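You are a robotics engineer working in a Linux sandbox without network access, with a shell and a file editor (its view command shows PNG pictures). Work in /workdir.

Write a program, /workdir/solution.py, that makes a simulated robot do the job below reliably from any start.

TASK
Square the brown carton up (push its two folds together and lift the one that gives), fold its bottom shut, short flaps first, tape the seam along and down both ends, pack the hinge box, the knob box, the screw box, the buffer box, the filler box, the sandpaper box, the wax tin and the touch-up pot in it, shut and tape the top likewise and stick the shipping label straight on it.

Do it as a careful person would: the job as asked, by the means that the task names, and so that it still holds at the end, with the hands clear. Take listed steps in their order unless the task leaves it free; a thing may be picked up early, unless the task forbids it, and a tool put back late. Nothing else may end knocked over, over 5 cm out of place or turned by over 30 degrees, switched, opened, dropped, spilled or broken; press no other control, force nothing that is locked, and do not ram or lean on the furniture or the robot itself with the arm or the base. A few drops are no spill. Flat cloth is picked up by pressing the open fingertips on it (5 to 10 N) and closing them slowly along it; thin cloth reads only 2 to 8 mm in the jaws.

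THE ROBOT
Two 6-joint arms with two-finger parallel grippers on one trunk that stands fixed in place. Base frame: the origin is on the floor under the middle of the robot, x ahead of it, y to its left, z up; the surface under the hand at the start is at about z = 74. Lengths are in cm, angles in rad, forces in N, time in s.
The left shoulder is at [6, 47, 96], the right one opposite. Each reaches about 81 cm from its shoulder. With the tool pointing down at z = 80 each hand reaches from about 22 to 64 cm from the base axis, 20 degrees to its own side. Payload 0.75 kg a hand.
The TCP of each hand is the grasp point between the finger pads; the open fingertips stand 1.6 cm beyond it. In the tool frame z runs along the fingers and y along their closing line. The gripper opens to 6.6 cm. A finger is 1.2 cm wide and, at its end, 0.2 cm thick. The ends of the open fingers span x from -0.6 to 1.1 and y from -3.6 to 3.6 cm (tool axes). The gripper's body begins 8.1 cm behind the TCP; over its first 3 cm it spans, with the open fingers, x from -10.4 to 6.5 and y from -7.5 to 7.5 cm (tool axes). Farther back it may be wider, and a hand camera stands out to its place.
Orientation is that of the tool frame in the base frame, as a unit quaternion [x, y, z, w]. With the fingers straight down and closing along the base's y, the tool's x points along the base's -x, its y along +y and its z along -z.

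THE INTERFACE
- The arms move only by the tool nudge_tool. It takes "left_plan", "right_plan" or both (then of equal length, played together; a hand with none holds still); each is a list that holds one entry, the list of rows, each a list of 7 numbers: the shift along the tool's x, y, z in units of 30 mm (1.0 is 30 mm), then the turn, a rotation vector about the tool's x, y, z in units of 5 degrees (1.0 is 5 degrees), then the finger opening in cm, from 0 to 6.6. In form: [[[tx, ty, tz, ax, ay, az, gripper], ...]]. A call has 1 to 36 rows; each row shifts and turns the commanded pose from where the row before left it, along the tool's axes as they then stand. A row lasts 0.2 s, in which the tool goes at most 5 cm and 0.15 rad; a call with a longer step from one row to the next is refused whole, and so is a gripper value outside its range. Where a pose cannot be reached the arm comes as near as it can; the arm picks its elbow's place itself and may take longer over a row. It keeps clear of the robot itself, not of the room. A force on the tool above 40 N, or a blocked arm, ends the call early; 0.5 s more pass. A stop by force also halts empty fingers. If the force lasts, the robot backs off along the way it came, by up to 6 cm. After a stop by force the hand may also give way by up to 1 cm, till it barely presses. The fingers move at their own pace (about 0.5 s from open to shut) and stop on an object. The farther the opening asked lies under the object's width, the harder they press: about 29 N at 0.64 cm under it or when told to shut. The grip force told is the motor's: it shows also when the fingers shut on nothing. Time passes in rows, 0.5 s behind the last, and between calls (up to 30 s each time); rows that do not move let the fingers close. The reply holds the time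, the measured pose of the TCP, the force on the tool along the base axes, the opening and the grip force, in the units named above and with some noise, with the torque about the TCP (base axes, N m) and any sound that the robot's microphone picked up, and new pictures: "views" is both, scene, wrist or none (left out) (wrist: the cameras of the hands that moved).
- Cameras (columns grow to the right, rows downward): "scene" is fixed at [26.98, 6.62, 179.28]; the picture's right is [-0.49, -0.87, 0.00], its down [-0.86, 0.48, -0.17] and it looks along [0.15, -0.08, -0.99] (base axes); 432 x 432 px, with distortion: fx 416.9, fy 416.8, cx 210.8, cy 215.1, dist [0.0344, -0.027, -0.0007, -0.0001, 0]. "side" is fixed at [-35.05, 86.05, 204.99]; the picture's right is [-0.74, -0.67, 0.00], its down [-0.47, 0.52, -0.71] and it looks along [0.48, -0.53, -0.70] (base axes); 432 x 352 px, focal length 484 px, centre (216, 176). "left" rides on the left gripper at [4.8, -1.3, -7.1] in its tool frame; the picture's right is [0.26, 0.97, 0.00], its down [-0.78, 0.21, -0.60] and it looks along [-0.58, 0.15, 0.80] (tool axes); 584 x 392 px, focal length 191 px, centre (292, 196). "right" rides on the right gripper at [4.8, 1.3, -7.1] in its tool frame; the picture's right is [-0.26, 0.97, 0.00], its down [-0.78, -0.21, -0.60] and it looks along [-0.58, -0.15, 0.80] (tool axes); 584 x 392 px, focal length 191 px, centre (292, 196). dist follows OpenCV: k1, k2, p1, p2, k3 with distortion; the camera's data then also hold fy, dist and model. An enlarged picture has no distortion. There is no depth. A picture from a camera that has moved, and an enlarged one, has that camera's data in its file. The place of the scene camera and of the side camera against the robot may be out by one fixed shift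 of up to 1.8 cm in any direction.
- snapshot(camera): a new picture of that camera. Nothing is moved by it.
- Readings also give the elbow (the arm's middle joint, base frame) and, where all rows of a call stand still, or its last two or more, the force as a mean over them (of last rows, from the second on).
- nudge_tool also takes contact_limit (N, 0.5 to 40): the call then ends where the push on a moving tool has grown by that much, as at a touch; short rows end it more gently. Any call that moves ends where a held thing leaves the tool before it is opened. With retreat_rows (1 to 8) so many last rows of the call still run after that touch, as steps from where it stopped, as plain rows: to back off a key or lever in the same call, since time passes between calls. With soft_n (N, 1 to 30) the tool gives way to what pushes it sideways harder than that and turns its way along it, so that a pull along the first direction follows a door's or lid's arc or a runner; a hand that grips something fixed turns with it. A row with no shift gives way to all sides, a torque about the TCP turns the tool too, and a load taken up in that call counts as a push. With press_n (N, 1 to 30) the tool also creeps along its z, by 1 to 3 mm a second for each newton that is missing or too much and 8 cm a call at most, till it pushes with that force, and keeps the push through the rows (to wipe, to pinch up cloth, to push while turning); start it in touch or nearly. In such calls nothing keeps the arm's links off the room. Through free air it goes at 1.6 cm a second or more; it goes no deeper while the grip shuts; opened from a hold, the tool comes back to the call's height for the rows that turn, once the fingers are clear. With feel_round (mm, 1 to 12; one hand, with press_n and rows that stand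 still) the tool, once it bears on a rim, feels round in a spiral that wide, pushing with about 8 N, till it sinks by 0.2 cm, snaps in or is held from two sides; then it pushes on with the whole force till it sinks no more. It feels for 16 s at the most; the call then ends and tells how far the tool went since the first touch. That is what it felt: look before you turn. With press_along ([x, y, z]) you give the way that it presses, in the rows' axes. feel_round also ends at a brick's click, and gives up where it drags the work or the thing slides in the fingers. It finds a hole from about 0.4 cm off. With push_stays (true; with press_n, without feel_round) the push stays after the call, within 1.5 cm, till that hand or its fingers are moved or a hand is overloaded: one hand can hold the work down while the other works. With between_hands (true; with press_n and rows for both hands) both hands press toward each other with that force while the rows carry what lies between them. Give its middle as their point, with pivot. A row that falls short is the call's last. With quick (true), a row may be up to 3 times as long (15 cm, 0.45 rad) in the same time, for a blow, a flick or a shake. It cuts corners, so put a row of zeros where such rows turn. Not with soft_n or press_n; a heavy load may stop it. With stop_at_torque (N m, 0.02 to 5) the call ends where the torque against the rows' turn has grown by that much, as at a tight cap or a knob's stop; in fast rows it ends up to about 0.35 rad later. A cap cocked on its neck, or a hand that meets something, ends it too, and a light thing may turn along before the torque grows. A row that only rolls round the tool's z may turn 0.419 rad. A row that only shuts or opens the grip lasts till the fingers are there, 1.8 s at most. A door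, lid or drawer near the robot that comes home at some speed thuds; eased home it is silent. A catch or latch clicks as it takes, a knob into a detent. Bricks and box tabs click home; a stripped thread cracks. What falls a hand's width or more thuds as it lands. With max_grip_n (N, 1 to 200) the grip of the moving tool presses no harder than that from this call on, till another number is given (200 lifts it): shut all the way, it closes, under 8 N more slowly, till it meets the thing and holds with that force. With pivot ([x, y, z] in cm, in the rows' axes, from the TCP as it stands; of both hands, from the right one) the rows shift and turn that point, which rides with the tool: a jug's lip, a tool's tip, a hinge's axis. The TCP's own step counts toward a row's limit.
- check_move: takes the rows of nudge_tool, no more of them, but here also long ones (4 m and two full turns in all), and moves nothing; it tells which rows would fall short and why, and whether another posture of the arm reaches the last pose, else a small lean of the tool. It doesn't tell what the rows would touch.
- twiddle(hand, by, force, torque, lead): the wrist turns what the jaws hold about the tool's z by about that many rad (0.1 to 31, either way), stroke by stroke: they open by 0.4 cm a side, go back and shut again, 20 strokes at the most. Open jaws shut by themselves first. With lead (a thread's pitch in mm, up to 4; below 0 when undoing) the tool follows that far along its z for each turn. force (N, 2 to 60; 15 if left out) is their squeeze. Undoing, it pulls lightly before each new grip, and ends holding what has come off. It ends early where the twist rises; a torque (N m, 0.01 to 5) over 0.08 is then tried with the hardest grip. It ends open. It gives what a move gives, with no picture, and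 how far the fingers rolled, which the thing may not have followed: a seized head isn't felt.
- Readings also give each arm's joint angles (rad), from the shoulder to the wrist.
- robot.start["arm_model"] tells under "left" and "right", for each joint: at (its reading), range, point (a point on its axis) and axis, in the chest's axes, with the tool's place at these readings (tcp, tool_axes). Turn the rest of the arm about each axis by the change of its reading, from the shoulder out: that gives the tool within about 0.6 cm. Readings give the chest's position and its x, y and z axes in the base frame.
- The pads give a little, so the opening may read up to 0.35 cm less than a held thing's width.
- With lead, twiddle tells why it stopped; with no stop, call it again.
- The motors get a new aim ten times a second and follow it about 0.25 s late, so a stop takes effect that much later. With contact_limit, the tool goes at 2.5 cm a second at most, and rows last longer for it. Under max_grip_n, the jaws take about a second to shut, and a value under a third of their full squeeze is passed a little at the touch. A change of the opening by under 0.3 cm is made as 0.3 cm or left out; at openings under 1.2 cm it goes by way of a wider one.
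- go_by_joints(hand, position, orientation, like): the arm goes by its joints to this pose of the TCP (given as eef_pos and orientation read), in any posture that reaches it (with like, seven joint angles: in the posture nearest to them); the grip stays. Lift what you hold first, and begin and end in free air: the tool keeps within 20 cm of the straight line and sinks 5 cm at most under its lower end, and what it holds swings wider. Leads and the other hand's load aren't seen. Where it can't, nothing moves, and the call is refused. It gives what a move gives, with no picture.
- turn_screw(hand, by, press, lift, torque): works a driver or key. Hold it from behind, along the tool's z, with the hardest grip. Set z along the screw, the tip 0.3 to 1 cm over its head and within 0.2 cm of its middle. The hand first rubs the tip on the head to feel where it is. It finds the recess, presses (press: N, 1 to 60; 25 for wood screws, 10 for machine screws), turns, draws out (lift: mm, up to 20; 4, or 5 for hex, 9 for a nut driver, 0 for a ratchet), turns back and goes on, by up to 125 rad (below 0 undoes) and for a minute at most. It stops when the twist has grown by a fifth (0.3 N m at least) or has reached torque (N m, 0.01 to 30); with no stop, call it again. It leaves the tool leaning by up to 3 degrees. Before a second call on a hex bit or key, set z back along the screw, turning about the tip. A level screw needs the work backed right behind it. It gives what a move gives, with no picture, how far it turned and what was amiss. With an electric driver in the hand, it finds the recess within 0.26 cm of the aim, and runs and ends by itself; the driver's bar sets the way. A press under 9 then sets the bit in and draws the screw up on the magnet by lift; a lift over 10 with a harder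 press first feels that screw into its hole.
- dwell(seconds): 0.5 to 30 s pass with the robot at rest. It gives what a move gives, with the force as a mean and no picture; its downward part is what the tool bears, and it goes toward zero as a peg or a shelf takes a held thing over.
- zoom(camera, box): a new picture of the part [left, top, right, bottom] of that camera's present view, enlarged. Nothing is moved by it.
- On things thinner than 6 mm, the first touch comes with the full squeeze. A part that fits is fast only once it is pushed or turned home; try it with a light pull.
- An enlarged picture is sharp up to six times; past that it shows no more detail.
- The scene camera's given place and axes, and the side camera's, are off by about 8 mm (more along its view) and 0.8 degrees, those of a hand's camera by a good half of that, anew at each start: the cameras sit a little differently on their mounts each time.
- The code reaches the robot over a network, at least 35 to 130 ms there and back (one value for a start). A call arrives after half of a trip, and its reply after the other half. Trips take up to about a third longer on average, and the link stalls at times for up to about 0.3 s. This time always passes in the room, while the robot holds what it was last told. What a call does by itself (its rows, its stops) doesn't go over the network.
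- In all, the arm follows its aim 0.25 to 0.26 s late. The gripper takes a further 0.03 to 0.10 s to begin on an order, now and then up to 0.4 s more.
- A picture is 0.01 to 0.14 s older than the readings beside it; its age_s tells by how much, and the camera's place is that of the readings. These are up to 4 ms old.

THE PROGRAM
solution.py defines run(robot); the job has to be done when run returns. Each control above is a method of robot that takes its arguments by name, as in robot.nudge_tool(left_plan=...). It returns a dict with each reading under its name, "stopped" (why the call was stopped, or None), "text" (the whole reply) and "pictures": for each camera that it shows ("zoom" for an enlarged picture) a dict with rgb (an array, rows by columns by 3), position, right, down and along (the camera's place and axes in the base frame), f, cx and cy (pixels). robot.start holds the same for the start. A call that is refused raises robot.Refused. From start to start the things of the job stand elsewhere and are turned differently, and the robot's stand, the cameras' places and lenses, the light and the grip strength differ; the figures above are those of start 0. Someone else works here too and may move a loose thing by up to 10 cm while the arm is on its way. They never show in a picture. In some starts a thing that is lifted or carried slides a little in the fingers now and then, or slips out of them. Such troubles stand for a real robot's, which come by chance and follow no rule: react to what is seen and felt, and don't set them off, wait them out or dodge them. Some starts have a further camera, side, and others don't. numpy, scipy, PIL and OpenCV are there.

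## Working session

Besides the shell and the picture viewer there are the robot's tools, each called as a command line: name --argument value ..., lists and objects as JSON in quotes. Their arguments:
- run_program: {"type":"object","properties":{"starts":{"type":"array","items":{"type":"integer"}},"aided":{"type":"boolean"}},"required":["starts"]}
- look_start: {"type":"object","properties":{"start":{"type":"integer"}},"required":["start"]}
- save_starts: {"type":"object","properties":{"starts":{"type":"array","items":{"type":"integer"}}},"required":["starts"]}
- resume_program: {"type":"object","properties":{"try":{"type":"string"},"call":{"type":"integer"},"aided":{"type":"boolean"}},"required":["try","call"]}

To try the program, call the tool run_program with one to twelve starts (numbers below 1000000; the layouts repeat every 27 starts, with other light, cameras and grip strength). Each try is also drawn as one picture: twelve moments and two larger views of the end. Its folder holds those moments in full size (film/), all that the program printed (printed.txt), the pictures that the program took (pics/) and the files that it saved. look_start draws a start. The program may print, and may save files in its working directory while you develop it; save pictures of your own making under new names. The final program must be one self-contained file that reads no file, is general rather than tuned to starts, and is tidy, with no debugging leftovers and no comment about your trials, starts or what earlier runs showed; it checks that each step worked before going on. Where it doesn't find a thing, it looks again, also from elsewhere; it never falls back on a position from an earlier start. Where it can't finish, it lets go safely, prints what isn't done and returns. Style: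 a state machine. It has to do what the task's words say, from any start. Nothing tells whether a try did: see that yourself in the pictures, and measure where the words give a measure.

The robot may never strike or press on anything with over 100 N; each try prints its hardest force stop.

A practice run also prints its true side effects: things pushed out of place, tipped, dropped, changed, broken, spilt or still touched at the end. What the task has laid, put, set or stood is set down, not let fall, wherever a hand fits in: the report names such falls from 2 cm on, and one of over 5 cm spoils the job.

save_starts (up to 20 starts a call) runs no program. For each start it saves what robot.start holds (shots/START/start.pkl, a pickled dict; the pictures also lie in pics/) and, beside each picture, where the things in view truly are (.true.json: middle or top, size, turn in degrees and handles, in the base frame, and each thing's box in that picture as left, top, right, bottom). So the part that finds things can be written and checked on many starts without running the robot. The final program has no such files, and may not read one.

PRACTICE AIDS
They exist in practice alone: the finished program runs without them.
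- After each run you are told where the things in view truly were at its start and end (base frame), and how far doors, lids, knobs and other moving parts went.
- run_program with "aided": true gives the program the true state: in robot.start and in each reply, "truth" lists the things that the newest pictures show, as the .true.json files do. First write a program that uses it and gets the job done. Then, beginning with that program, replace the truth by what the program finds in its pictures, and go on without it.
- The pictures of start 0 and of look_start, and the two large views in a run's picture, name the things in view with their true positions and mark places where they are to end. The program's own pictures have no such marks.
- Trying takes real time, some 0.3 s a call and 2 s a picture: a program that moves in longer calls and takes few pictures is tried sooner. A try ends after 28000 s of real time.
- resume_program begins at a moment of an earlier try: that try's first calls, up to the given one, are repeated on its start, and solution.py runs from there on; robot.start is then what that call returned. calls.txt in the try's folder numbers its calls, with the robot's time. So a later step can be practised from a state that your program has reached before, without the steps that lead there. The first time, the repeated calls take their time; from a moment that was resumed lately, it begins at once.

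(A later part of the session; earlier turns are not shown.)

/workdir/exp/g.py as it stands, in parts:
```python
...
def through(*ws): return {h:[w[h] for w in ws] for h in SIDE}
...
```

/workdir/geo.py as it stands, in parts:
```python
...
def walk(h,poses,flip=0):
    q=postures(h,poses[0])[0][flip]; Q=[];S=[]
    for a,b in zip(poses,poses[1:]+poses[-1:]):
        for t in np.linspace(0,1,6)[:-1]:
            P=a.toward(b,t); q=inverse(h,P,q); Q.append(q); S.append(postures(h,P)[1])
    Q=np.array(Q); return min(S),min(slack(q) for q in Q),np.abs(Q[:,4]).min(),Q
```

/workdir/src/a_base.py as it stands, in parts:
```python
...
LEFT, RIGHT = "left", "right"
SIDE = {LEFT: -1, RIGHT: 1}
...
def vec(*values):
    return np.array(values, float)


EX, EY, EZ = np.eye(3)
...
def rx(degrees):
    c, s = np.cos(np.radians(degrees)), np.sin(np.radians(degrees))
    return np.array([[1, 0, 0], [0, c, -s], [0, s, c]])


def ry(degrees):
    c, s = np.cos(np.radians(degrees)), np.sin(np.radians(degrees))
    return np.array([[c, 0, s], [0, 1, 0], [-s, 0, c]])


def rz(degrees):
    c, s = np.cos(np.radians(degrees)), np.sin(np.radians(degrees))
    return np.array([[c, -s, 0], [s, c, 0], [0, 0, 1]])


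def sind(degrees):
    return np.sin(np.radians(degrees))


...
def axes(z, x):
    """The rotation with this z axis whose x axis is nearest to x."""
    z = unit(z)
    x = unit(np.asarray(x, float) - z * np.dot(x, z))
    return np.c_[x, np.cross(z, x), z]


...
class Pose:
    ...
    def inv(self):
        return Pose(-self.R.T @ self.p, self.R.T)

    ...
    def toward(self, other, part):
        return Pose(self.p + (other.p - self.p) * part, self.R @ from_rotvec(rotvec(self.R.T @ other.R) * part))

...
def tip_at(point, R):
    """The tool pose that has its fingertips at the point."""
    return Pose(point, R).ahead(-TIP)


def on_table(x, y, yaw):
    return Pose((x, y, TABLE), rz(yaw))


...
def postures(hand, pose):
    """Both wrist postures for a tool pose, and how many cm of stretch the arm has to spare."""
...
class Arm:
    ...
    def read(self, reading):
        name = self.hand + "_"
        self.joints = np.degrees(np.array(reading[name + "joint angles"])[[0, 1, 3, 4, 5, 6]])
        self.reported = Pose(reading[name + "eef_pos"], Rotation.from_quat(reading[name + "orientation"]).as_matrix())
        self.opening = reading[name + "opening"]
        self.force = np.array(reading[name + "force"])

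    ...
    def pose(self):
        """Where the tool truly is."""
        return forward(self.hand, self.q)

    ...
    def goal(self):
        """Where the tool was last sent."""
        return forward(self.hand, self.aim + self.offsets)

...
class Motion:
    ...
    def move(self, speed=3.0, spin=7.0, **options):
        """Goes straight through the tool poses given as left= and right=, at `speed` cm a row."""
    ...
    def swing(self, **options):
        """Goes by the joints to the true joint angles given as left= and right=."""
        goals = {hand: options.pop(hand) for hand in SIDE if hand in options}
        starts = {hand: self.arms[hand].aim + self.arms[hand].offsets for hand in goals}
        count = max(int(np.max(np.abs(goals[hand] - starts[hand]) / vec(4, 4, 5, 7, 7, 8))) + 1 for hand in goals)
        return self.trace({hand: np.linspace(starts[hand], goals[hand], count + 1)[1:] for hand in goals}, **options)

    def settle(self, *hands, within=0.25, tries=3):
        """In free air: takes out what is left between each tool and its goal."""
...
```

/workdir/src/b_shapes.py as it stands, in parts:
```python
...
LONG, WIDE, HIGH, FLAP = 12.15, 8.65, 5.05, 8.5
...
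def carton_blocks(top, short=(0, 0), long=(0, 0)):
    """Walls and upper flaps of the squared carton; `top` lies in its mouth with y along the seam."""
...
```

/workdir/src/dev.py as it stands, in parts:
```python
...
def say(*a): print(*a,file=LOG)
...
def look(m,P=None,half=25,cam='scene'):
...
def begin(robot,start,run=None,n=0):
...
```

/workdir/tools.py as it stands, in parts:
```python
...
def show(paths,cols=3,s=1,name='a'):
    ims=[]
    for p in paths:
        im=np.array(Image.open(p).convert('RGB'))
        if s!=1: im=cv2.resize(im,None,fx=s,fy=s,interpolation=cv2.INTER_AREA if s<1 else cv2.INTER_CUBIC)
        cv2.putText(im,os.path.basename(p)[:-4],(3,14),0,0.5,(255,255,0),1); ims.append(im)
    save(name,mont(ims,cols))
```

```bash
cd /workdir; cat lay.py; cat geo.py; cat dry.py; cat res.py; cat mk.sh; cat tools.py; python lay.py
```

```text
from tools import *
ims=[];S=3.2
col={'hinge':(40,90,255),'knob':(0,200,200),'screw':(255,230,0),'buffer':(255,40,40),'filler':(255,140,0),'sandpaper':(180,60,220),'wax':(0,200,0),'touch':(255,255,255),'red tape':(255,100,150),'shipping':(200,200,200),'end rail':(150,120,60)}
def px(p): return (int((55-p[1])*S*.62),int((80-p[0])*S*.62))
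for i in range(27):
    im=np.full((int(64*S*.62),int(122*S*.62),3),40,np.uint8); T=truth(i)
    def rect(c,yaw,x0,x1,y0,y1,k,t=-1):
        a=np.radians(yaw);R=np.array([[np.cos(a),-np.sin(a)],[np.sin(a),np.cos(a)]])
        P=np.array([px(np.array(c[:2])+R@np.array(q)) for q in((x0,y0),(x1,y0),(x1,y1),(x0,y1))])
        cv2.fillPoly(im,[P],k) if t<0 else cv2.polylines(im,[P],True,k)
    t=T['brown carton']; rect(t['centre'],t['yaw']+90,-13.55,13.55,-29,12,(130,90,50))
    for n,t in T.items():
        for k,c in col.items():
            if n.startswith(k): s=t['size']; rect(t['centre'],t['yaw'],-s[0]/2,s[0]/2,-s[1]/2,s[1]/2,c)
    cv2.circle(im,px((37,-8)),int(15*S*.62),(0,255,0),1); cv2.line(im,px((22,55)),px((22,-67)),(99,99,99))
    cv2.putText(im,str(i),(2,12),0,.45,(255,255,255)); im[0]=0; im[:,0]=0; ims.append(im)
save('a',mont(ims,5))
import os; os.makedirs('/tmp/dry',exist_ok=True); _d=os.getcwd(); os.chdir('/tmp/dry')
for f in('src/a_base.py','src/b_shapes.py','src/dev.py','exp/g.py'): exec(open('/workdir/'+f).read())
os.chdir(_d)
def walk(h,poses,flip=0):
    q=postures(h,poses[0])[0][flip]; Q=[];S=[]
    for a,b in zip(poses,poses[1:]+poses[-1:]):
        for t in np.linspace(0,1,6)[:-1]:
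            P=a.toward(b,t); q=inverse(h,P,q); Q.append(q); S.append(postures(h,P)[1])
    Q=np.array(Q); return min(S),min(slack(q) for q in Q),np.abs(Q[:,4]).min(),Q
import os,sys,runpy,pickle
os.environ['DRY']='1'
class R:
    start=pickle.load(open('/workdir/shots/%s/start.pkl'%(sys.argv[2] if len(sys.argv)>2 else 2),'rb'))
    class Refused(Exception): pass
    def __getattr__(s,n): return lambda **k: dict(s.start)
os.makedirs('/tmp/dry',exist_ok=True); os.chdir('/tmp/dry')
try: runpy.run_path('/workdir/solution.py')['run'](R())
finally:
    L=open('log.txt').read().split('\n')
    if len(sys.argv)>1 and sys.argv[1]=='v': print('\n'.join(L))
    else: print('\n'.join(l+' -> '+L[i+1] for i,l in enumerate(L) if 'WARN' in l) or 'dry ok',len(L))
from tools import *
r=max(glob.glob('runs/*'),key=os.path.getmtime) if len(sys.argv)<5 else 'runs/'+sys.argv[4]
os.path.exists('v/a.png') and os.remove('v/a.png'); print(r); print(open(r+'/log.txt').read().replace(' bottom flap',' b').replace(' top flap',' t').replace('brown carton','C').replace('red tape ',''))
ps=[p for p in pics(r,sys.argv[3] if len(sys.argv)>3 else '*') if '/000_' not in p]
if ps: show(ps,int(sys.argv[1]) if len(sys.argv)>1 else 4,float(sys.argv[2]) if len(sys.argv)>2 else 1)
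#!/bin/bash
cat src/[a-c]_*.py src/dev.py "$@" > solution.py; python3 -m py_compile solution.py
import pickle, json, numpy as np, cv2
from PIL import Image
def st(i): return pickle.load(open(f'shots/{i}/start.pkl','rb'))
def truth(i):
    import glob
    out={}
    for f in sorted(glob.glob(f'shots/{i}/pics/*.true.json')):
        for t in json.load(open(f))['things']: out.setdefault(t['name'],t)
    return out
def save(name,img,s=1):
    if s!=1: img=cv2.resize(img,None,fx=s,fy=s,interpolation=cv2.INTER_CUBIC)
    Image.fromarray(img).save('v/'+name+'.png')
def mont(ims,cols):
    h=max(i.shape[0] for i in ims); w=max(i.shape[1] for i in ims)
    rows=(len(ims)+cols-1)//cols
    M=np.zeros((h*rows,w*cols,3),np.uint8)
    for k,i in enumerate(ims): M[k//cols*h:k//cols*h+i.shape[0],k%cols*w:k%cols*w+i.shape[1]]=i
    return M
import glob, sys, os
def lastrun():
    return sorted(glob.glob('runs/*'))[-1]
def pic(path):
    d=json.load(open(path[:-4]+'.json')); d={k:(np.array(v) if isinstance(v,list) else v) for k,v in d.items()}
    d['rgb']=np.array(Image.open(path).convert('RGB')); return d
def pics(run,pat='*'): return sorted(glob.glob(f'{run}/pics/{pat}.png'))
def show(paths,cols=3,s=1,name='a'):
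    ims=[]
    for p in paths:
        im=np.array(Image.open(p).convert('RGB'))
        if s!=1: im=cv2.resize(im,None,fx=s,fy=s,interpolation=cv2.INTER_AREA if s<1 else cv2.INTER_CUBIC)
        cv2.putText(im,os.path.basename(p)[:-4],(3,14),0,0.5,(255,255,0),1); ims.append(im)
    save(name,mont(ims,cols))
```

View /workdir/v/a.png

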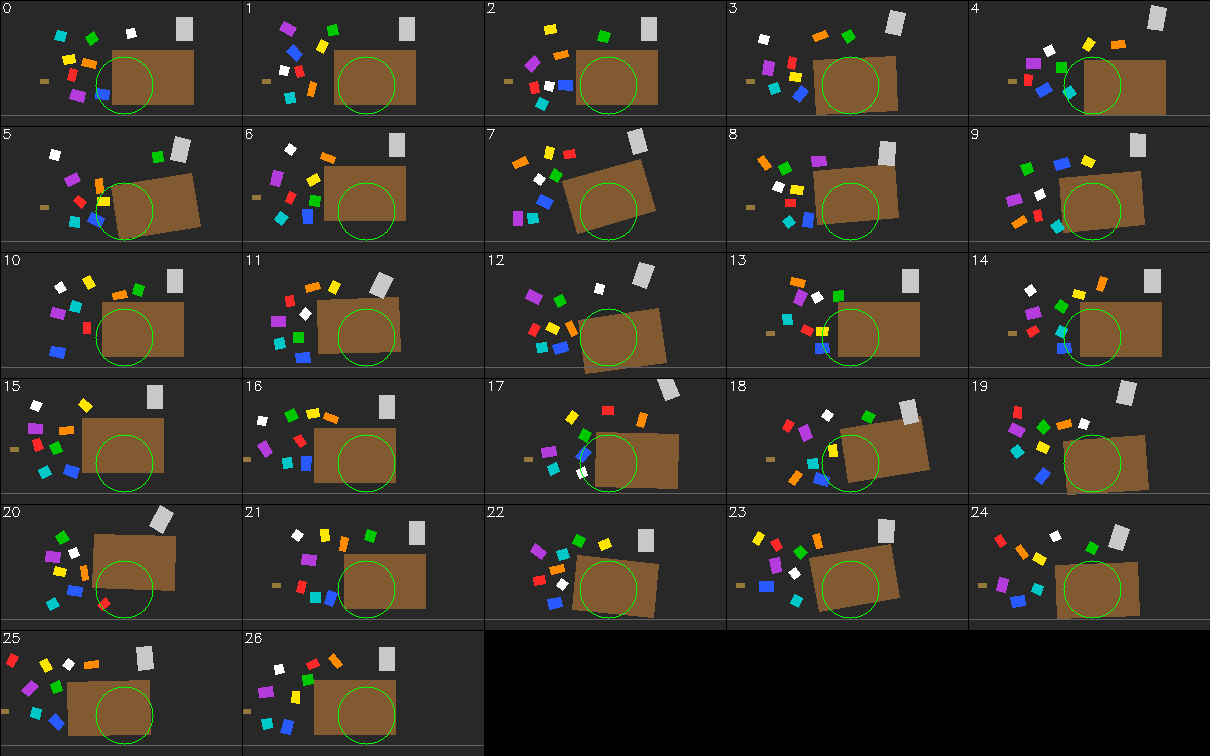

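```bash
cd /workdir; python - <<'E'
from tools import *
show(['start0/pics/000_scene.png','start0/pics/000_side.png','start0/pics/000_left.png','start0/pics/000_right.png'],2,1.2)
E
ls runs/057_start2 runs/057_start2/film; tail -12 runs/057_start2/log.txt
```

```text
runs/057_start2:
calls.pkl
calls.txt
film
film.png
log.txt
pics
printed.txt
solution.py
state.pkl

runs/057_start2/film:
00_256s.png
01_256s.png
02_270s.png
03_270s.png
04_285s.png
05_285s.png
06_300s.png
07_300s.png
08_317s.png
09_317s.png
10_333s.png
11_333s.png
    roller [-0.18 13.65 -4.95]
158 307.8  r tip [20.6 5.1 114.1] err [-0.4 0.4 -0.7] F [-1 2 -7] g 2.27
159 311.4  l tip [33.2 9.5 102.8] err [0.1 -0.1 0.2] F [7 -6 2] g 6.61 r tip [54. -19.2 113.5] err [0.1 -0.4 -0.6] F [-10 -2 -10] g 2.20
161 322.7  r tip [37.2 -49.6 94.2] err [0. -0.2 -0.5] F [8 0 -3] g 2.18
    back bottom flap 91 | back wall 92 | left bottom flap 101 | left wall 88 brown carton [29.9, -13.9, 87.6] yaw -37.0 tilt 90 red tape gun [39.9, -46.7, 92.1] yaw 9.0 tilt 54
163 328.6  r tip [37.4 -48.2 75. ] err [0.2 0.3 0.2] F [-4 1 18] g 2.18
    back bottom flap 91 | back wall 92 | left bottom flap 101 | left wall 88 brown carton [29.9, -13.9, 87.6] yaw -37.0 tilt 90 red tape gun [41.4, -45.2, 76.9] yaw 10.0 tilt 0
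165 331.0  r tip [37.4 -48.1 75. ] err [0.3 0.3 0.2] F [2 -1 0] g 4.99 left_mean force: [3.21, -2.52, -0.72] right_mean force: [1.59, -0.55, 0.58]
166 332.6  r tip [37.1 -48.4 89.5] err [-0.1 0. -0.2] F [0 1 -4] g 4.99
    back bottom flap 91 | back wall 92 | left bottom flap 101 | left wall 88 brown carton [29.9, -13.9, 87.6] yaw -37.0 tilt 90 red tape gun [41.4, -45.2, 76.9] yaw 10.0 tilt 0
    back bottom flap 91 | back wall 92 | left bottom flap 101 | left wall 88 brown carton [29.9, -13.9, 87.6] yaw -37.0 tilt 90 red tape gun [41.4, -45.2, 76.9] yaw 10.0 tilt 0
   carton [35.08 -7.03 92.6 ] 53.0
```

View /workdir/v/a.png

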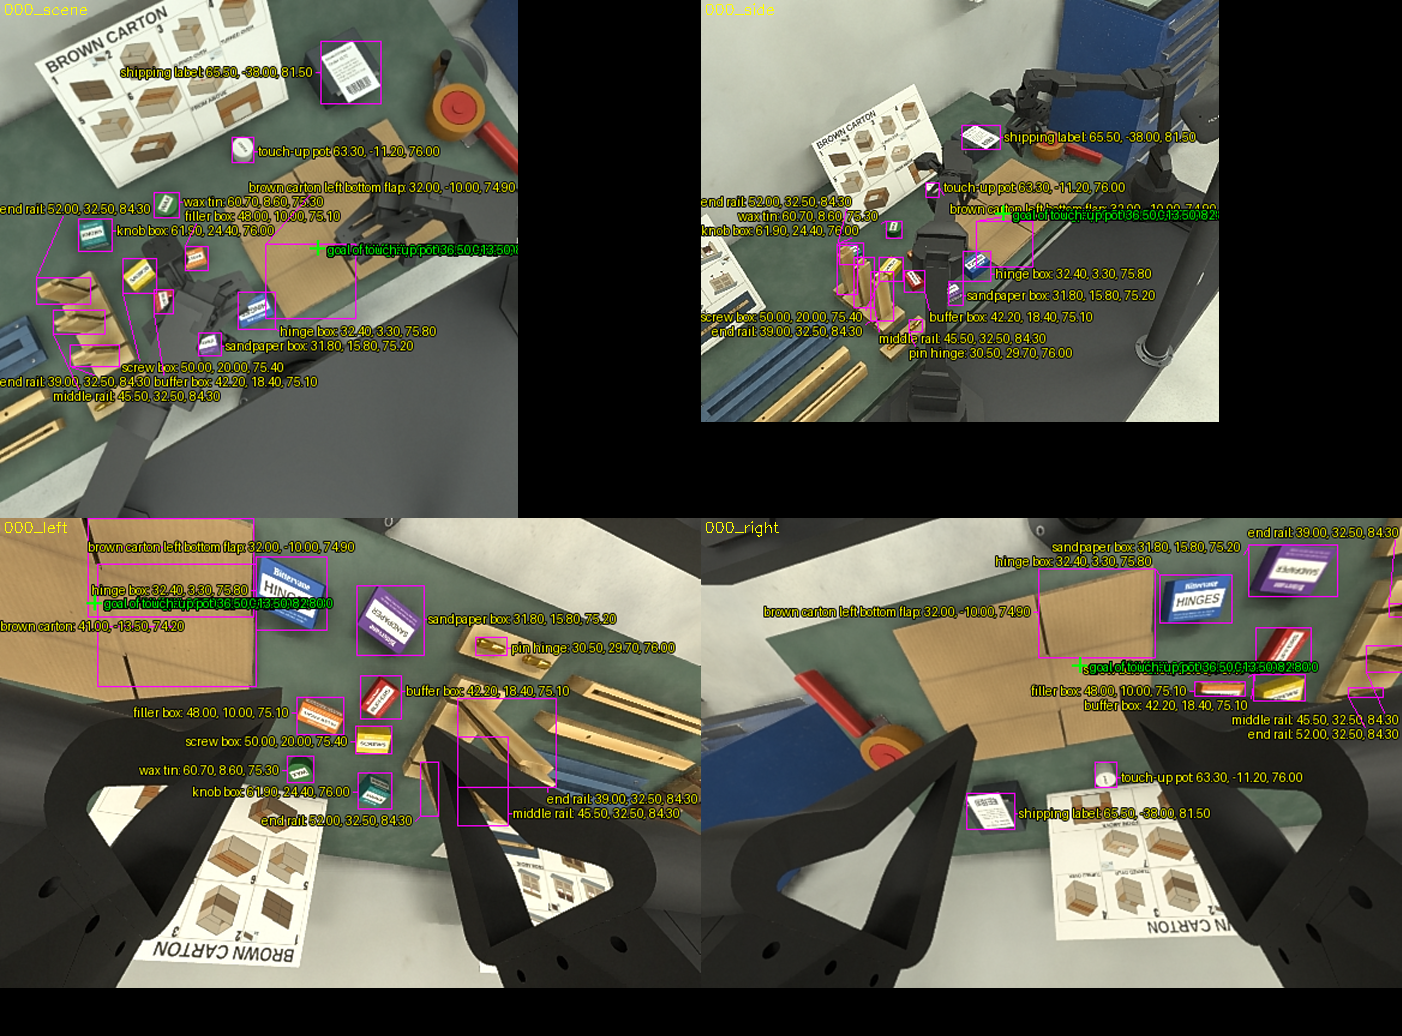

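```bash
cd /workdir; cat > /tmp/f.py <<'E'
exec(open('/workdir/geo.py').read())
def hand(U,h,sx,out=0,swing=0,pitch=0,gap=5):
    s=SIDE[h]; R=axes((0,s,0),(sx,0,0))
    up=vec(0,-s*(12.15+out),9.2)
    R=rx(-s*pitch)@rz(swing)@R
    return U@tip_at(up-(rx(-s*pitch)@EZ)*gap/2,R)
C=Pose((35,-7,92.6),rz(53)); mid=Pose((0,0,6.7))
for M in ((36,-5,10),(34,-3,0),(38,-8,20)):
 for sx in (1,-1):
  d=-sx
  for h in SIDE:
    U0=C@Pose(R=ry(180)); P=[hand(U0,h,sx,3,25),hand(U0,h,sx,0,25)]
    A=Pose((M[0],M[1],95),rz(M[2]))
    P+=[hand(U0+vec(0,0,6),h,sx,0,25)]
    P+=[hand(A@Pose(R=ry(180+d*a))@mid.inv(),h,sx) for a in range(0,181,15)]
    E=on_table(32,0,5)
    P+=[hand(E+vec(0,0,5),h,sx,pitch=30),hand(E,h,sx,pitch=30),hand(E,h,sx,3,pitch=30)]
    hz=P[9].R[2,0]
    for flip in (0,1):
        s,sl,q5,Q=walk(h,P,flip)
        print(M,sx,h,flip,'x_z %.0f stretch %.1f slack %.0f q5 %.0f'%(hz,s,sl,q5),Q[0].round(),Q[-1].round(),'q3',Q[:,2].min().round(),Q[:,2].max().round())
E
python /tmp/f.py
```

```text
(36, -5, 10) 1 left 0 x_z -1 stretch 29.8 slack -79 q5 46 [  75.   39.  135. -167.   84.  -91.] [  28.   25.  140. -246.   53. -254.] q3 130.0 140.0
(36, -5, 10) 1 left 1 x_z -1 stretch 29.8 slack 21 q5 46 [ 75.  39. 135.  13. -84.  89.] [ 28.  25. 140. -66. -53. -74.] q3 130.0 140.0
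(36, -5, 10) 1 right 0 x_z -1 stretch 7.0 slack -68 q5 53 [ 13.  62.  67.  80. 102. -40.] [  22.   29.  128.   93.   56. -243.] q3 67.0 128.0
(36, -5, 10) 1 right 1 x_z -1 stretch 7.0 slack 3 q5 53 [  13.   62.   67. -100. -102.  140.] [ 22.  29. 128. -87. -56. -63.] q3 67.0 128.0
(36, -5, 10) -1 left 0 x_z -1 stretch 29.8 slack -126 q5 46 [  75.   39.  135. -167.   84.   89.] [  28.   25.  140. -246.   53.  286.] q3 130.0 140.0
(36, -5, 10) -1 left 1 x_z -1 stretch 29.8 slack 21 q5 46 [ 75.  39. 135.  13. -84. -91.] [ 28.  25. 140. -66. -53. 106.] q3 130.0 140.0
(36, -5, 10) -1 right 0 x_z -1 stretch 7.0 slack -134 q5 53 [ 13.  62.  67.  80. 102. 140.] [ 22.  29. 128.  93.  56. 297.] q3 67.0 128.0
(36, -5, 10) -1 right 1 x_z -1 stretch 7.0 slack 3 q5 53 [  13.   62.   67. -100. -102.  -40.] [ 22.  29. 128. -87. -56. 117.] q3 67.0 128.0
(34, -3, 0) 1 left 0 x_z -1 stretch 28.2 slack -79 q5 46 [  75.   39.  135. -167.   84.  -91.] [  28.   25.  140. -246.   53. -254.] q3 127.0 140.0
(34, -3, 0) 1 left 1 x_z -1 stretch 28.2 slack 21 q5 46 [ 75.  39. 135.  13. -84.  89.] [ 28.  25. 140. -66. -53. -74.] q3 127.0 140.0
(34, -3, 0) 1 right 0 x_z -1 stretch 7.0 slack -70 q5 53 [ 13.  62.  67.  80. 102. -40.] [  22.   29.  128.   93.   56. -243.] q3 67.0 132.0
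(34, -3, 0) 1 right 1 x_z -1 stretch 7.0 slack 3 q5 53 [  13.   62.   67. -100. -102.  140.] [ 22.  29. 128. -87. -56. -63.] q3 67.0 132.0
(34, -3, 0) -1 left 0 x_z -1 stretch 28.2 slack -126 q5 46 [  75.   39.  135. -167.   84.   89.] [  28.   25.  140. -246.   53.  286.] q3 127.0 140.0
(34, -3, 0) -1 left 1 x_z -1 stretch 28.2 slack 21 q5 46 [ 75.  39. 135.  13. -84. -91.] [ 28.  25. 140. -66. -53. 106.] q3 127.0 140.0
(34, -3, 0) -1 right 0 x_z -1 stretch 7.0 slack -134 q5 53 [ 13.  62.  67.  80. 102. 140.] [ 22.  29. 128.  93.  56. 297.] q3 67.0 132.0
(34, -3, 0) -1 right 1 x_z -1 stretch 7.0 slack 3 q5 53 [  13.   62.   67. -100. -102.  -40.] [ 22.  29. 128. -87. -56. 117.] q3 67.0 132.0
(38, -8, 20) 1 left 0 x_z -1 stretch 29.6 slack -84 q5 46 [  75.   39.  135. -167.   84.  -91.] [  28.   25.  140. -246.   53. -254.] q3 130.0 140.0
(38, -8, 20) 1 left 1 x_z -1 stretch 29.6 slack 21 q5 46 [ 75.  39. 135.  13. -84.  89.] [ 28.  25. 140. -66. -53. -74.] q3 130.0 140.0
(38, -8, 20) 1 right 0 x_z -1 stretch 7.0 slack -68 q5 53 [ 13.  62.  67.  80. 102. -40.] [  22.   29.  128.   93.   56. -243.] q3 67.0 128.0
(38, -8, 20) 1 right 1 x_z -1 stretch 7.0 slack 3 q5 53 [  13.   62.   67. -100. -102.  140.] [ 22.  29. 128. -87. -56. -63.] q3 67.0 128.0
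(38, -8, 20) -1 left 0 x_z -1 stretch 29.6 slack -126 q5 46 [  75.   39.  135. -167.   84.   89.] [  28.   25.  140. -246.   53.  286.] q3 130.0 140.0
(38, -8, 20) -1 left 1 x_z -1 stretch 29.6 slack 21 q5 46 [ 75.  39. 135.  13. -84. -91.] [ 28.  25. 140. -66. -53. 106.] q3 130.0 140.0
(38, -8, 20) -1 right 0 x_z -1 stretch 7.0 slack -139 q5 53 [ 13.  62.  67.  80. 102. 140.] [ 22.  29. 128.  93.  56. 297.] q3 67.0 128.0
(38, -8, 20) -1 right 1 x_z -1 stretch 7.0 slack 3 q5 53 [  13.   62.   67. -100. -102.  -40.] [ 22.  29. 128. -87. -56. 117.] q3 67.0 128.0
```

```bash
cd /workdir; cat > exp/e25.py <<'E'
def squeezer(U,h,sx,out=0,swing=0,pitch=0,gap=5):
    s=SIDE[h]; lean=rx(-s*pitch)
    return U@tip_at(vec(0,-s*(LONG+out),9.2)-lean@EZ*gap/2,lean@rz(swing)@axes((0,s,0),(sx,0,0)))
def blocks_up(U,**k): return carton_blocks(U@Pose((0,0,10.1)),**k)
def run(robot):
    m,L,R=begin(robot,2,'057_start2',168)
    C=Pose((35.08,-7.03,92.6),rz(53)); U=C@Pose(R=ry(180)); mid=Pose((0,0,6.7))
    SX={LEFT:-1,RIGHT:-1}; SW={LEFT:43,RIGHT:30}; d=-1
    def hands(U,out,k=0,pitch=0): return {h:squeezer(U,h,SX[h],out,SW[h]*k,pitch) for h in SIDE}
    L.grip=R.grip=5; m.world=blocks_up(U)
    m.swing(**{h:postures(h,P+vec(0,0,14))[0][0] for h,P in hands(U,5,1).items()})
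    m.move(**hands(U,2.5,1)); m.settle(LEFT,RIGHT); m.world=None
    m.move(**hands(U,-2,1),speed=.8,free=False); look(m,C.p,28)
    A=Pose((35,-3,95),rz(8)@ry(180)); B=U@mid+vec(0,0,9)
    m.move(**hands(B@mid.inv(),-2,1),speed=1.5,free=False); look(m,C.p,28)
    m.move(**through(*[hands(B.toward(A,t)@mid.inv(),-2,1-t) for t in np.linspace(.1,1,10)]),speed=1.5,spin=5,free=False); look(m,C.p,28)
    for part in (range(10,91,10),range(100,181,10)):
        m.move(**through(*[hands(A@Pose(R=ry(d*a))@mid.inv(),-2) for a in part]),spin=5,free=False); look(m,C.p,28)
    E=on_table(33,-1,5)
    m.move(**hands(E+vec(0,0,6),-2,0,28),speed=1.5,spin=4,free=False); look(m,C.p,28)
    m.move(**hands(E,-2,0,28),speed=.8,free=False); look(m,C.p,28)
    m.move(**hands(E,3,0,28),speed=.8,free=False); m.world=blocks_up(E)
    m.move(**hands(E+vec(0,0,20),7,0,40)); look(m,C.p,28)
E
./mk.sh exp/g.py exp/e25.py; python dry.py v
```

```text
169 l tip [21.4  3.3 99.9] q [ 63   6 141 160  59 101] r tip [ 48.8 -17.4  99.9] q [ 11  44  72  85 101 153]
  WARN left housing/slab 0.1 at 4/5
170 l tip [23.4  1.8 85.9] q [ 60  39 133 160  83  93] r tip [ 46.8 -15.8  85.9] q [ 13  59  75  83  97 136]
  WARN left housing/slab 0.1 at 2/6
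171 l tip [27.  -0.9 85.9] q [ 57  41 125 156  76  96] r tip [ 43.2 -13.1  85.9] q [ 17  55  84  86  94 131]
172 l tip [27.  -0.9 94.9] q [ 57  23 128 154  64 102] r tip [ 43.2 -13.1  94.9] q [ 17  42  87  86  95 140]
173 l tip [33.6  7.1 95. ] q [ 37  22 130 132  71 110] r tip [ 36.4 -13.1  95. ] q [ 21  27 119 101  83 123]
174 l tip [33.6  7.1 95. ] q [ 37  22 130 132  71  20] r tip [ 36.4 -13.1  95. ] q [ 21  27 119 101  83  33]
175 l tip [33.6  7.1 95. ] q [ 37  22 130 132  71 -70] r tip [ 36.4 -13.1  95. ] q [ 21  27 119 101  83 -57]
176 l tip [32.  10.3 87. ] q [ 36  17 132 111  45 -57] r tip [ 34.  -12.3  87. ] q [ 28  21 124  91  54 -50]
177 l tip [32.  10.3 81. ] q [ 36  29 131 120  50 -70] r tip [ 34.  -12.3  81. ] q [ 28  32 123  98  55 -62]
178 l tip [31.6 15.3 81. ] q [ 28  27 137 114  54 -74] r tip [ 34.4 -17.3  81. ] q [ 20  30 127  92  59 -64]
179 l tip [ 31.2  19.7 101.3] q [ 25 -14 127  56  54   0] r tip [ 34.8 -21.7 101.3] q [ 16  -4 116  54  68 -11]
```

```bash
cd /workdir; sed -i 's/SX={LEFT:-1,RIGHT:-1}; SW={LEFT:43,RIGHT:30}; d=-1/SX={LEFT:1,RIGHT:1}; SW={LEFT:43,RIGHT:30}; d=1/' exp/e25.py; ./mk.sh exp/g.py exp/e25.py; python dry.py v
```

```text
169 l tip [21.4  3.3 99.9] q [ 63   6 141 160  59 -79] r tip [ 48.8 -17.4  99.9] q [ 11  44  72  85 101 -27]
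  WARN left camera/slab -0.0 at 4/5
170 l tip [23.4  1.8 85.9] q [ 60  39 133 160  83 -87] r tip [ 46.8 -15.8  85.9] q [ 13  59  75  83  97 -44]
  WARN left camera/slab 0.6 at 0/6
171 l tip [27.  -0.9 85.9] q [ 57  41 125 156  76 -84] r tip [ 43.2 -13.1  85.9] q [ 17  55  84  86  94 -49]
172 l tip [27.  -0.9 94.9] q [ 57  23 128 154  64 -78] r tip [ 43.2 -13.1  94.9] q [ 17  42  87  86  95 -40]
173 l tip [33.6  7.1 95. ] q [ 37  22 130 132  71 -70] r tip [ 36.4 -13.1  95. ] q [ 21  27 119 101  83 -57]
174 l tip [33.6  7.1 95. ] q [ 37  22 130 132  71  20] r tip [ 36.4 -13.1  95. ] q [ 21  27 119 101  83  33]
175 l tip [33.6  7.1 95. ] q [ 37  22 130 132  71 110] r tip [ 36.4 -13.1  95. ] q [ 21  27 119 101  83 123]
176 l tip [32.  10.3 87. ] q [ 36  17 132 111  45 123] r tip [ 34.  -12.3  87. ] q [ 28  21 124  91  54 130]
177 l tip [32.  10.3 81. ] q [ 36  29 131 120  50 110] r tip [ 34.  -12.3  81. ] q [ 28  32 123  98  55 118]
178 l tip [31.6 15.3 81. ] q [ 28  27 137 114  54 106] r tip [ 34.4 -17.3  81. ] q [ 20  30 127  92  59 116]
  WARN left slack -5 at 7/8 q=[ 25. -14. 127.  56.  54. 180.]
179 l tip [ 31.2  19.7 101.3] q [ 25 -14 127  56  54 180] r tip [ 34.8 -21.7 101.3] q [ 16  -4 116  54  68 169]
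```

```bash
cd /workdir; cat >> exp/g.py <<'E'
def squeezer(U,h,out=0,swing=0,pitch=0,gap=5):
    s=SIDE[h]
    return U@tip_at(vec(0,-s*(LONG+out+gap/2*abs(sind(pitch))),6.7),rx(-s*pitch)@rz(swing)@axes((0,s,0),EX))
def blocks_up(U,**k): return carton_blocks(U@Pose((0,0,10.1)),**k)
E
cat > exp/e25.py <<'E'
def run(robot):
    m,L,R=begin(robot,2,'057_start2',168)
    C=Pose((35.08,-7.03,92.6),rz(53)); U=C@Pose(R=ry(180)); mid=Pose((0,0,6.7))
    SW={LEFT:43,RIGHT:30}
    def hands(U,out,k=0,pitch=0): return {h:squeezer(U,h,out,SW[h]*k,pitch-12*k) for h in SIDE}
    L.grip=R.grip=5; m.world=blocks_up(U)
    m.swing(**{h:postures(h,P+vec(0,0,14))[0][0] for h,P in hands(U,5,1).items()})
    m.move(**hands(U,2.5,1)); m.settle(LEFT,RIGHT); m.world=None
    m.move(**hands(U,-2,1),speed=.8,free=False); look(m,C.p,28)
    A=Pose((35,-3,95),rz(8)@ry(180)); B=U@mid+vec(0,0,9)
    m.move(**hands(B@mid.inv(),-2,1),speed=1.5,free=False); look(m,C.p,28)
    m.move(**through(*[hands(B.toward(A,t)@mid.inv(),-2,1-t) for t in np.linspace(.1,1,10)]),speed=1.5,spin=5,free=False); look(m,C.p,28)
    for part in (range(10,91,10),range(100,181,10)):
        m.move(**through(*[hands(A@Pose(R=ry(a))@mid.inv(),-2) for a in part]),spin=5,free=False); look(m,C.p,28)
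    E=on_table(33,-1,5)
    m.move(**hands(E+vec(0,0,6),-2,0,28),speed=1.5,spin=4,free=False); look(m,C.p,28)
    m.move(**hands(E,-2,0,28),speed=.8,free=False); look(m,C.p,28)
    m.move(**hands(E,3,0,28),speed=.8,free=False); m.world=blocks_up(E)
    m.move(**hands(E+vec(0,0,18),7,0,10)); look(m,C.p,28)
E
./mk.sh exp/g.py exp/e25.py; python dry.py
```

```text
dry ok 12
```

resume_program --try "057_start2" --call 168 --aided true

```text
start 2: the program crashed; ended at 366 s after 18 calls; force stops 1, the hardest at 40 N; side effects: kit carton left is still touched; kit carton left top is still touched; kit carton right top is still touched; kit carton does not stay where it was left; picture: runs/058_start2/film.png
truly, at the start (base frame, cm): brown carton middle [41.0, -3.5, 74.2], turned -90.0 degrees; hinge box middle [37.1, 13.9, 75.8], turned -92.0 degrees; brown carton inside top [36.5, -3.5, 82.8], turned -90.0 degrees; knob box middle [27.5, 25.7, 76.0], turned 158.0 degrees; screw box middle [65.2, 21.4, 75.4], turned -83.0 degrees; buffer box middle [35.7, 29.5, 75.1], turned -169.0 degrees; filler box middle [52.3, 16.1, 75.1], turned -78.0 degrees; sandpaper box middle [47.8, 30.5, 75.2], turned -45.0 degrees; wax tin middle [61.5, -5.5, 75.3], turned -15.0 degrees; touch-up pot middle [36.5, 22.1, 76.0], turned -11.0 degrees; shipping label middle [65.5, -28.0, 81.5], turned -90.0 degrees; brown carton back bottom flap middle [31.6, -20.5, 75.2], turned to 0.0 degrees (shut 90.0, open 0.0); brown carton front bottom flap middle [31.6, -3.5, 74.2], turned to 0.0 degrees (shut 90.0, open 0.0); end rail middle [39.0, 42.5, 84.3], turned -90.0 degrees; brown carton left bottom flap middle [32.0, 0.0, 74.9], turned to 0.0 degrees (shut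 90.0, open 0.0); brown carton back wall middle [41.0, -20.5, 75.2], turned to 178.0 degrees (shut 90.0, open 0.0)
truly, at the end (base frame, cm): brown carton middle [44.8, -0.7, 82.6], turned -86.0 degrees; hinge box middle [37.1, 13.9, 75.8], turned -92.0 degrees; knob box middle [27.5, 25.7, 76.0], turned 158.0 degrees; screw box middle [65.2, 21.4, 75.4], turned -83.0 degrees; buffer box middle [35.7, 29.5, 75.1], turned -169.0 degrees; filler box middle [52.3, 16.1, 75.1], turned -78.0 degrees; sandpaper box middle [47.8, 30.5, 75.2], turned -45.0 degrees; wax tin middle [61.5, -5.5, 75.3], turned -15.0 degrees; touch-up pot middle [36.5, 22.1, 76.0], turned -11.0 degrees; shipping label middle [65.5, -28.0, 81.5], turned -90.0 degrees; brown carton right wall middle [36.9, -13.7, 82.3], turned to 88.2 degrees (shut 90.0, open 0.0); brown carton left wall middle [35.3, 10.6, 82.8], turned to 88.2 degrees (shut 90.0, open 0.0); brown carton right top flap middle [36.9, -13.7, 91.3], turned to 1.5 degrees (shut 90.0, open 0.0); brown carton left top flap middle [35.3, 10.5, 91.8], turned to -0.7 degrees (shut 90.0, open 0.0); brown carton left bottom flap middle [35.7, 6.5, 78.6], turned to 97.1 degrees (shut 90.0, open 0.0); brown carton back wall middle [27.5, -2.3, 82.5], turned to 91.8 degrees (shut 90.0, open 0.0)
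truly, parts that move: brown carton back bottom flap turns from 90 (shut) to 0 (open) degrees: 0 at the start, 0 to 90.7 on the way, 90.7 at the end; brown carton front bottom flap turns from 90 (shut) to 0 (open) degrees: 0 at the start, 0 to 90.6 on the way, 90.5 at the end; brown carton left bottom flap turns from 90 (shut) to 0 (open) degrees: 0 at the start, 0 to 100.9 on the way, 97.1 at the end; brown carton back wall turns from 90 (shut) to 0 (open) degrees: 178 at the start, 91.8 to 178 on the way, 91.8 at the end; brown carton left wall turns from 90 (shut) to 0 (open) degrees: 88.3 at the start, 88.2 to 88.3 on the way, 88.2 at the end; brown carton right wall turns from 90 (shut) to 0 (open) degrees: 88.2 at the start, 88.2 to 88.2 on the way, 88.2 at the end; brown carton right bottom flap turns from 90 (shut) to 0 (open) degrees: 105.4 at the start, 100.7 to 105.4 on the way, 100.7 at the end; brown carton right top flap turns from 90 (shut) to 0 (open) degrees: -0 at the start, -0 to 1.7 on the way, 1.5 at the end
Traceback (most recent call last):
  File "solution.py", line 676, in run
    m.move(**hands(E,-2,0,28),speed=.8,free=False); look(m,C.p,28)
    ~~~~~~^^^^^^^^^^^^^^^^^^^^^^^^^^^^^^^^^^^^^^^^
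  File "solution.py", line 341, in move
    return self.trace({hand: path[1:] for hand, path in paths.items()}, **options)
           ~~~~~~~~~~^^^^^^^^^^^^^^^^^^^^^^^^^^^^^^^^^^^^^^^^^^^^^^^^^^^^^^^^^^^^^
  File "solution.py", line 496, in trace
    return super().trace(paths,**o)
           ~~~~~~~~~~~~~^^^^^^^^^^^
  File "solution.py", line 320, in trace
    stopped = self.play({hand: self.arms[hand].commands(
  File "solution.py", line 510, in play
    if r and 'row\'s line' not in r and getattr(s,'strict',True): raise Trouble(r)
                                                                  ^^^^^^^^^^^^^^^^
devmod.Trouble: stopped in row 4 (right hand): the force on the tool passed its limit at 40 N (the readings are from after the stop); the commanded pose is now the measured one
```

```bash
cd /workdir; python res.py 4 .7
```

```text
runs/058_start2
170 342.4  l tip [21.2 3.6 99.8] err [0.2 -0. -0.1] F [4 -5 -4] g 5.00 r tip [49. -17.7 100. ] err [-0.1 -0. 0.1] F [-9 0 1] g 4.99
171 344.2  l tip [23.2 2.2 85.9] err [0.2 0.1 0. ] F [-2 3 4] g 5.00 r tip [47.1 -16. 86.1] err [-0.1 0.1 0.2] F [2 0 2] g 4.99
172 345.2  r tip [47.1 -16. 85.8] err [-0.1 0.2 -0.1] F [1 0 2] g 4.99
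173 346.3  l tip [23.2 2.1 85.9] err [0.2 -0. 0. ] F [0 2 4] g 5.00
174 348.1  l tip [23.7 -0.9 85.4] err [-2.7 -0.3 -0.5] F [-22 20 4] g 4.93 r tip [46.5 -15.3 86.8] err [2.7 -1.9 0.9] F [26 -11 -3] g 4.88
    left b 101 | left t 0 | left wall 88 | right b 105 | right wall 88 C [30.0, -15.0, 87.9] yaw -32.0 tilt 90
176 350.1  l tip [23.9 -0.9 93.5] err [-2.5 -0.3 -1.3] F [-19 14 -8] g 4.82 r tip [46.3 -15.8 95.3] err [2.5 -2.4 0.4] F [20 -13 -2] g 4.90
    left b 101 | left t 0 | left wall 88 | right b 105 | right wall 88 C [29.7, -15.2, 96.5] yaw -33.0 tilt 90
178 352.9  l tip [34.3 7.9 95. ] err [0.6 0.8 -0. ] F [-9 23 4] g 5.06 r tip [40.2 -16.7 94.7] err [3.6 -3.7 -0.3] F [12 -30 -7] g 5.04
    left b 100 | left wall 88 | right b 105 | right t -0 | right wall 88 C [28.4, -5.5, 96.0] yaw -78.0 tilt 89
180 357.3  l tip [35.3 8.4 95.1] err [1.6 1.3 0. ] F [-6 31 2] g 5.06 r tip [39.8 -16.7 94.8] err [3.2 -3.7 -0.2] F [9 -38 -6] g 4.93
    left b 99 | left wall 88 | right b 104 | right t -0 | right wall 88 C [37.9, -3.2, 104.3] yaw -79.0 tilt 179
182 361.7  l tip [35.5 8.4 94.8] err [1.8 1.4 -0.2] F [-3 25 1] g 5.06 r tip [39.8 -16.4 95.3] err [3.2 -3.4 0.3] F [8 -32 -4] g 4.99
    left b 98 | left wall 88 | right b 101 | right t -0 | right wall 88 C [45.9, -1.9, 95.1] yaw -80.0 tilt 91
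184 364.1  l tip [32.9 11.7 85.7] err [0.8 1.4 -0.9] F [0 24 -7] g 4.66 r tip [37.2 -15.6 86.5] err [3.1 -3.3 -0.2] F [12 -30 -4] g 4.72
    left b 97 | left t -0 | left wall 88 | right b 101 | right t 2 | right wall 88 C [44.8, -0.8, 84.0] yaw -86.0 tilt 89
186 365.6  l tip [33. 11.8 84.6] err [0. 0. 0.] F [1 3 2] g 5.08 r tip [37.1 -15.7 84.2] err [0. 0. 0.] F [3 -1 -3] g 4.93 stopped in row 4 (right hand): the force on the tool passed its limit at 40 N (the readings are from after the stop); the commanded pose is now the measured one
```

View /workdir/v/a.png

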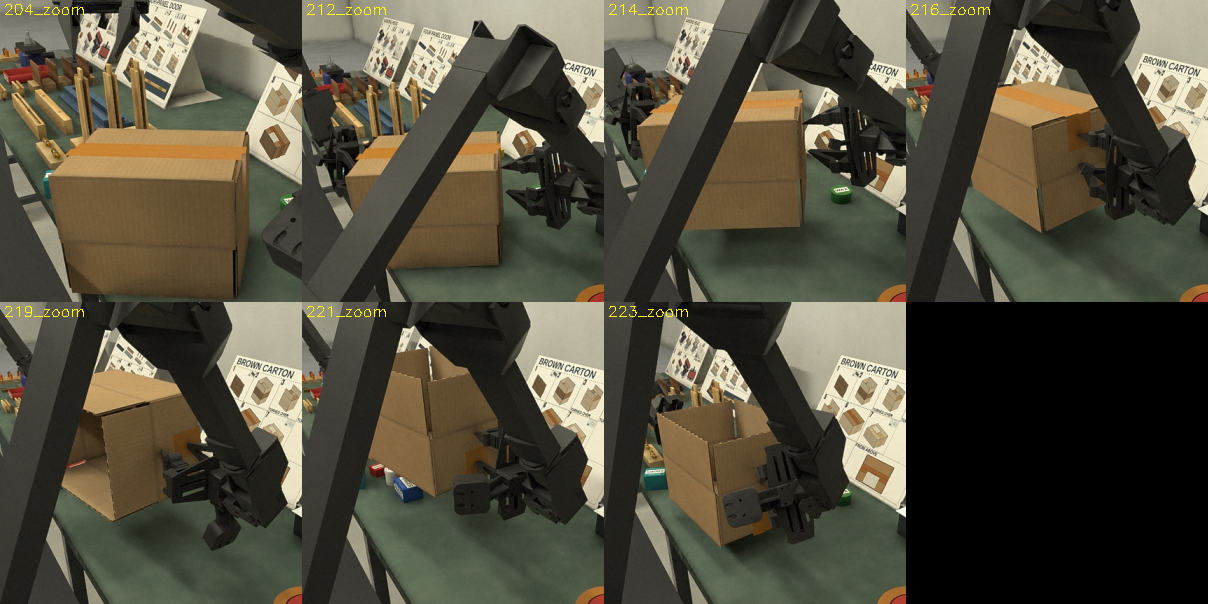

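```bash
cd /workdir; cat >> exp/g.py <<'E'
def flip(m,C,E):
    U=C@Pose(R=ry(180)); mid=Pose((0,0,6.7)); SW={LEFT:43,RIGHT:30}; L,R=m.arms.values()
    def hands(U,out,k=0): return {h:squeezer(U,h,out,SW[h]*k,-12*k) for h in SIDE}
    def down(U,out): return {h:squeezer(U,h,out,{LEFT:-28,RIGHT:0}[h],28) for h in SIDE}
    L.grip=R.grip=5; m.world=blocks_up(U)
    m.swing(**{h:postures(h,P+vec(0,0,14))[0][0] for h,P in hands(U,5,1).items()})
    m.move(**hands(U,2.5,1)); m.settle(LEFT,RIGHT); m.world=None
    m.move(**hands(U,-1.2,1),speed=.8,free=False); look(m,C.p,28)
    A=Pose((35,-3,95),rz(8)@ry(180)); B=U@mid+vec(0,0,9)
    m.move(**hands(B@mid.inv(),-1.2,1),speed=1.5,free=False)
    m.move(**through(*[hands(B.toward(A,t)@mid.inv(),-1.2+.5*t,1-t) for t in np.linspace(.1,1,10)]),speed=1.5,spin=5,free=False); look(m,C.p,28)
    m.move(**through(*[hands(A@Pose(R=ry(a))@mid.inv(),-.7) for a in range(10,181,10)]),spin=5,free=False); look(m,C.p,28)
    m.move(**down(E+vec(0,0,6),-1),speed=1.5,spin=4,free=False); look(m,C.p,28)
    err=sum(a.pose.p-a.goal.p for a in m.arms.values())/2; E2=E+(-err); say('err',err)
    m.move(**down(E2+vec(0,0,4),-1),speed=1,free=False)
    m.move(**down(E2,-1),speed=.8,free=False); look(m,C.p,28)
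    m.move(**down(E,3),speed=.8,free=False); m.world=blocks_up(E)
    m.move(**down(E+vec(0,0,19),6)); look(m,C.p,28)
E
cat > exp/e25.py <<'E'
def run(robot):
    m,L,R=begin(robot,2,'057_start2',168)
    flip(m,Pose((35.08,-7.03,92.6),rz(53)),on_table(34,-6,28))
E
./mk.sh exp/g.py exp/e25.py; python dry.py v
```

```text
169 l tip [21.   3.6 99.9] q [ 63  -1 140 154  44 -65] r tip [ 49.2 -17.7  99.9] q [ 11  41  70  76  97 -29]
170 l tip [23.   2.1 85.9] q [ 60  31 136 159  69 -77] r tip [ 47.2 -16.2  85.9] q [ 13  53  77  76  91 -47]
171 l tip [25.9 -0.1 85.9] q [ 58  33 129 155  65 -74] r tip [ 44.2 -13.9  85.9] q [ 16  50  84  78  87 -51]
172 l tip [25.9 -0.1 94.9] q [ 58  16 130 150  51 -66] r tip [ 44.2 -13.9  94.9] q [ 16  39  85  78  89 -41]
173 l tip [33.4  8.3 95. ] q [ 35  21 132 130  72 -70] r tip [ 36.6 -14.3  95. ] q [ 19  27 120  99  84 -57]
174 l tip [33.4  8.3 95. ] q [ 35  21 132 130  72 110] r tip [ 36.6 -14.3  95. ] q [ 19  27 120  99  84 123]
175 l tip [28.2  4.9 86.7] q [ 44  22 127 114  49 135] r tip [ 39.8 -16.9  86.7] q [ 17  36  96  62  79 138]
err [0. 0. 0.]
176 l tip [28.2  4.9 84.7] q [ 44  26 127 116  50 131] r tip [ 39.8 -16.9  84.7] q [ 17  38  96  63  78 136]
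177 l tip [28.2  4.9 80.7] q [ 44  34 125 121  53 124] r tip [ 39.8 -16.9  80.7] q [ 17  44  95  64  76 132]
178 l tip [26.3  8.4 80.7] q [ 42  31 134 122  57 118] r tip [ 41.7 -20.4  80.7] q [ 12  45  93  60  79 131]
179 l tip [24.9 11.1 99.7] q [ 39  -8 135  89  47 166] r tip [ 43.1 -23.1  99.7] q [  9  26  85  57  96 153]
```

resume_program --try "057_start2" --call 168 --aided true

```text
start 2: the program ran to its end; ended at 371 s after 20 calls; force stops 0; side effects: none; picture: runs/059_start2/film.png
truly, at the start (base frame, cm): brown carton middle [41.0, -3.5, 74.2], turned -90.0 degrees; hinge box middle [37.1, 13.9, 75.8], turned -92.0 degrees; brown carton inside top [36.5, -3.5, 82.8], turned -90.0 degrees; knob box middle [27.5, 25.7, 76.0], turned 158.0 degrees; screw box middle [65.2, 21.4, 75.4], turned -83.0 degrees; buffer box middle [35.7, 29.5, 75.1], turned -169.0 degrees; filler box middle [52.3, 16.1, 75.1], turned -78.0 degrees; sandpaper box middle [47.8, 30.5, 75.2], turned -45.0 degrees; wax tin middle [61.5, -5.5, 75.3], turned -15.0 degrees; touch-up pot middle [36.5, 22.1, 76.0], turned -11.0 degrees; shipping label middle [65.5, -28.0, 81.5], turned -90.0 degrees; brown carton back bottom flap middle [31.6, -20.5, 75.2], turned to 0.0 degrees (shut 90.0, open 0.0); brown carton front bottom flap middle [31.6, -3.5, 74.2], turned to 0.0 degrees (shut 90.0, open 0.0); end rail middle [39.0, 42.5, 84.3], turned -90.0 degrees; brown carton left bottom flap middle [32.0, 0.0, 74.9], turned to 0.0 degrees (shut 90.0, open 0.0); brown carton back wall middle [41.0, -20.5, 75.2], turned to 178.0 degrees (shut 90.0, open 0.0)
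truly, at the end (base frame, cm): brown carton middle [40.5, -2.4, 79.2], turned -66.0 degrees; hinge box middle [37.1, 13.9, 75.8], turned -92.0 degrees; knob box middle [27.5, 25.7, 76.0], turned 158.0 degrees; screw box middle [65.2, 21.4, 75.4], turned -83.0 degrees; buffer box middle [35.7, 29.5, 75.1], turned -169.0 degrees; filler box middle [52.3, 16.1, 75.1], turned -78.0 degrees; sandpaper box middle [47.8, 30.5, 75.2], turned -45.0 degrees; wax tin middle [61.5, -5.5, 75.3], turned -15.0 degrees; touch-up pot middle [36.5, 22.1, 76.0], turned -11.0 degrees; shipping label middle [65.5, -28.0, 81.5], turned -90.0 degrees; brown carton left top flap middle [27.7, 4.9, 88.2], turned to 0.5 degrees (shut 90.0, open 0.0); brown carton right top flap middle [37.6, -17.3, 88.2], turned to -0.0 degrees (shut 90.0, open 0.0); brown carton left wall middle [27.7, 5.0, 79.2], turned to 88.2 degrees (shut 90.0, open 0.0); brown carton right wall middle [37.6, -17.3, 79.2], turned to 88.2 degrees (shut 90.0, open 0.0); brown carton front top flap middle [40.5, -2.4, 88.6], turned to 0.9 degrees (shut 90.0, open 0.0); brown carton back top flap middle [24.9, -9.9, 88.6], turned to 0.1 degrees (shut 90.0, open 0.0)
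truly, parts that move: brown carton back bottom flap turns from 90 (shut) to 0 (open) degrees: 0 at the start, 0 to 90.7 on the way, 90.7 at the end; brown carton front bottom flap turns from 90 (shut) to 0 (open) degrees: 0 at the start, 0 to 0 on the way, 0 at the end; brown carton left bottom flap turns from 90 (shut) to 0 (open) degrees: 0 at the start, 0 to 100.8 on the way, 96.7 at the end; brown carton back wall turns from 90 (shut) to 0 (open) degrees: 178 at the start, 91.8 to 178 on the way, 91.8 at the end; brown carton left wall turns from 90 (shut) to 0 (open) degrees: 88.2 at the start, 88.2 to 88.2 on the way, 88.2 at the end; brown carton right wall turns from 90 (shut) to 0 (open) degrees: 88.2 at the start, 88.2 to 88.2 on the way, 88.2 at the end; brown carton right bottom flap turns from 90 (shut) to 0 (open) degrees: 105.4 at the start, 100.8 to 105.4 on the way, 100.8 at the end; brown carton right top flap turns from 90 (shut) to 0 (open) degrees: -0 at the start, -0 to -0 on the way, -0 at the end
```

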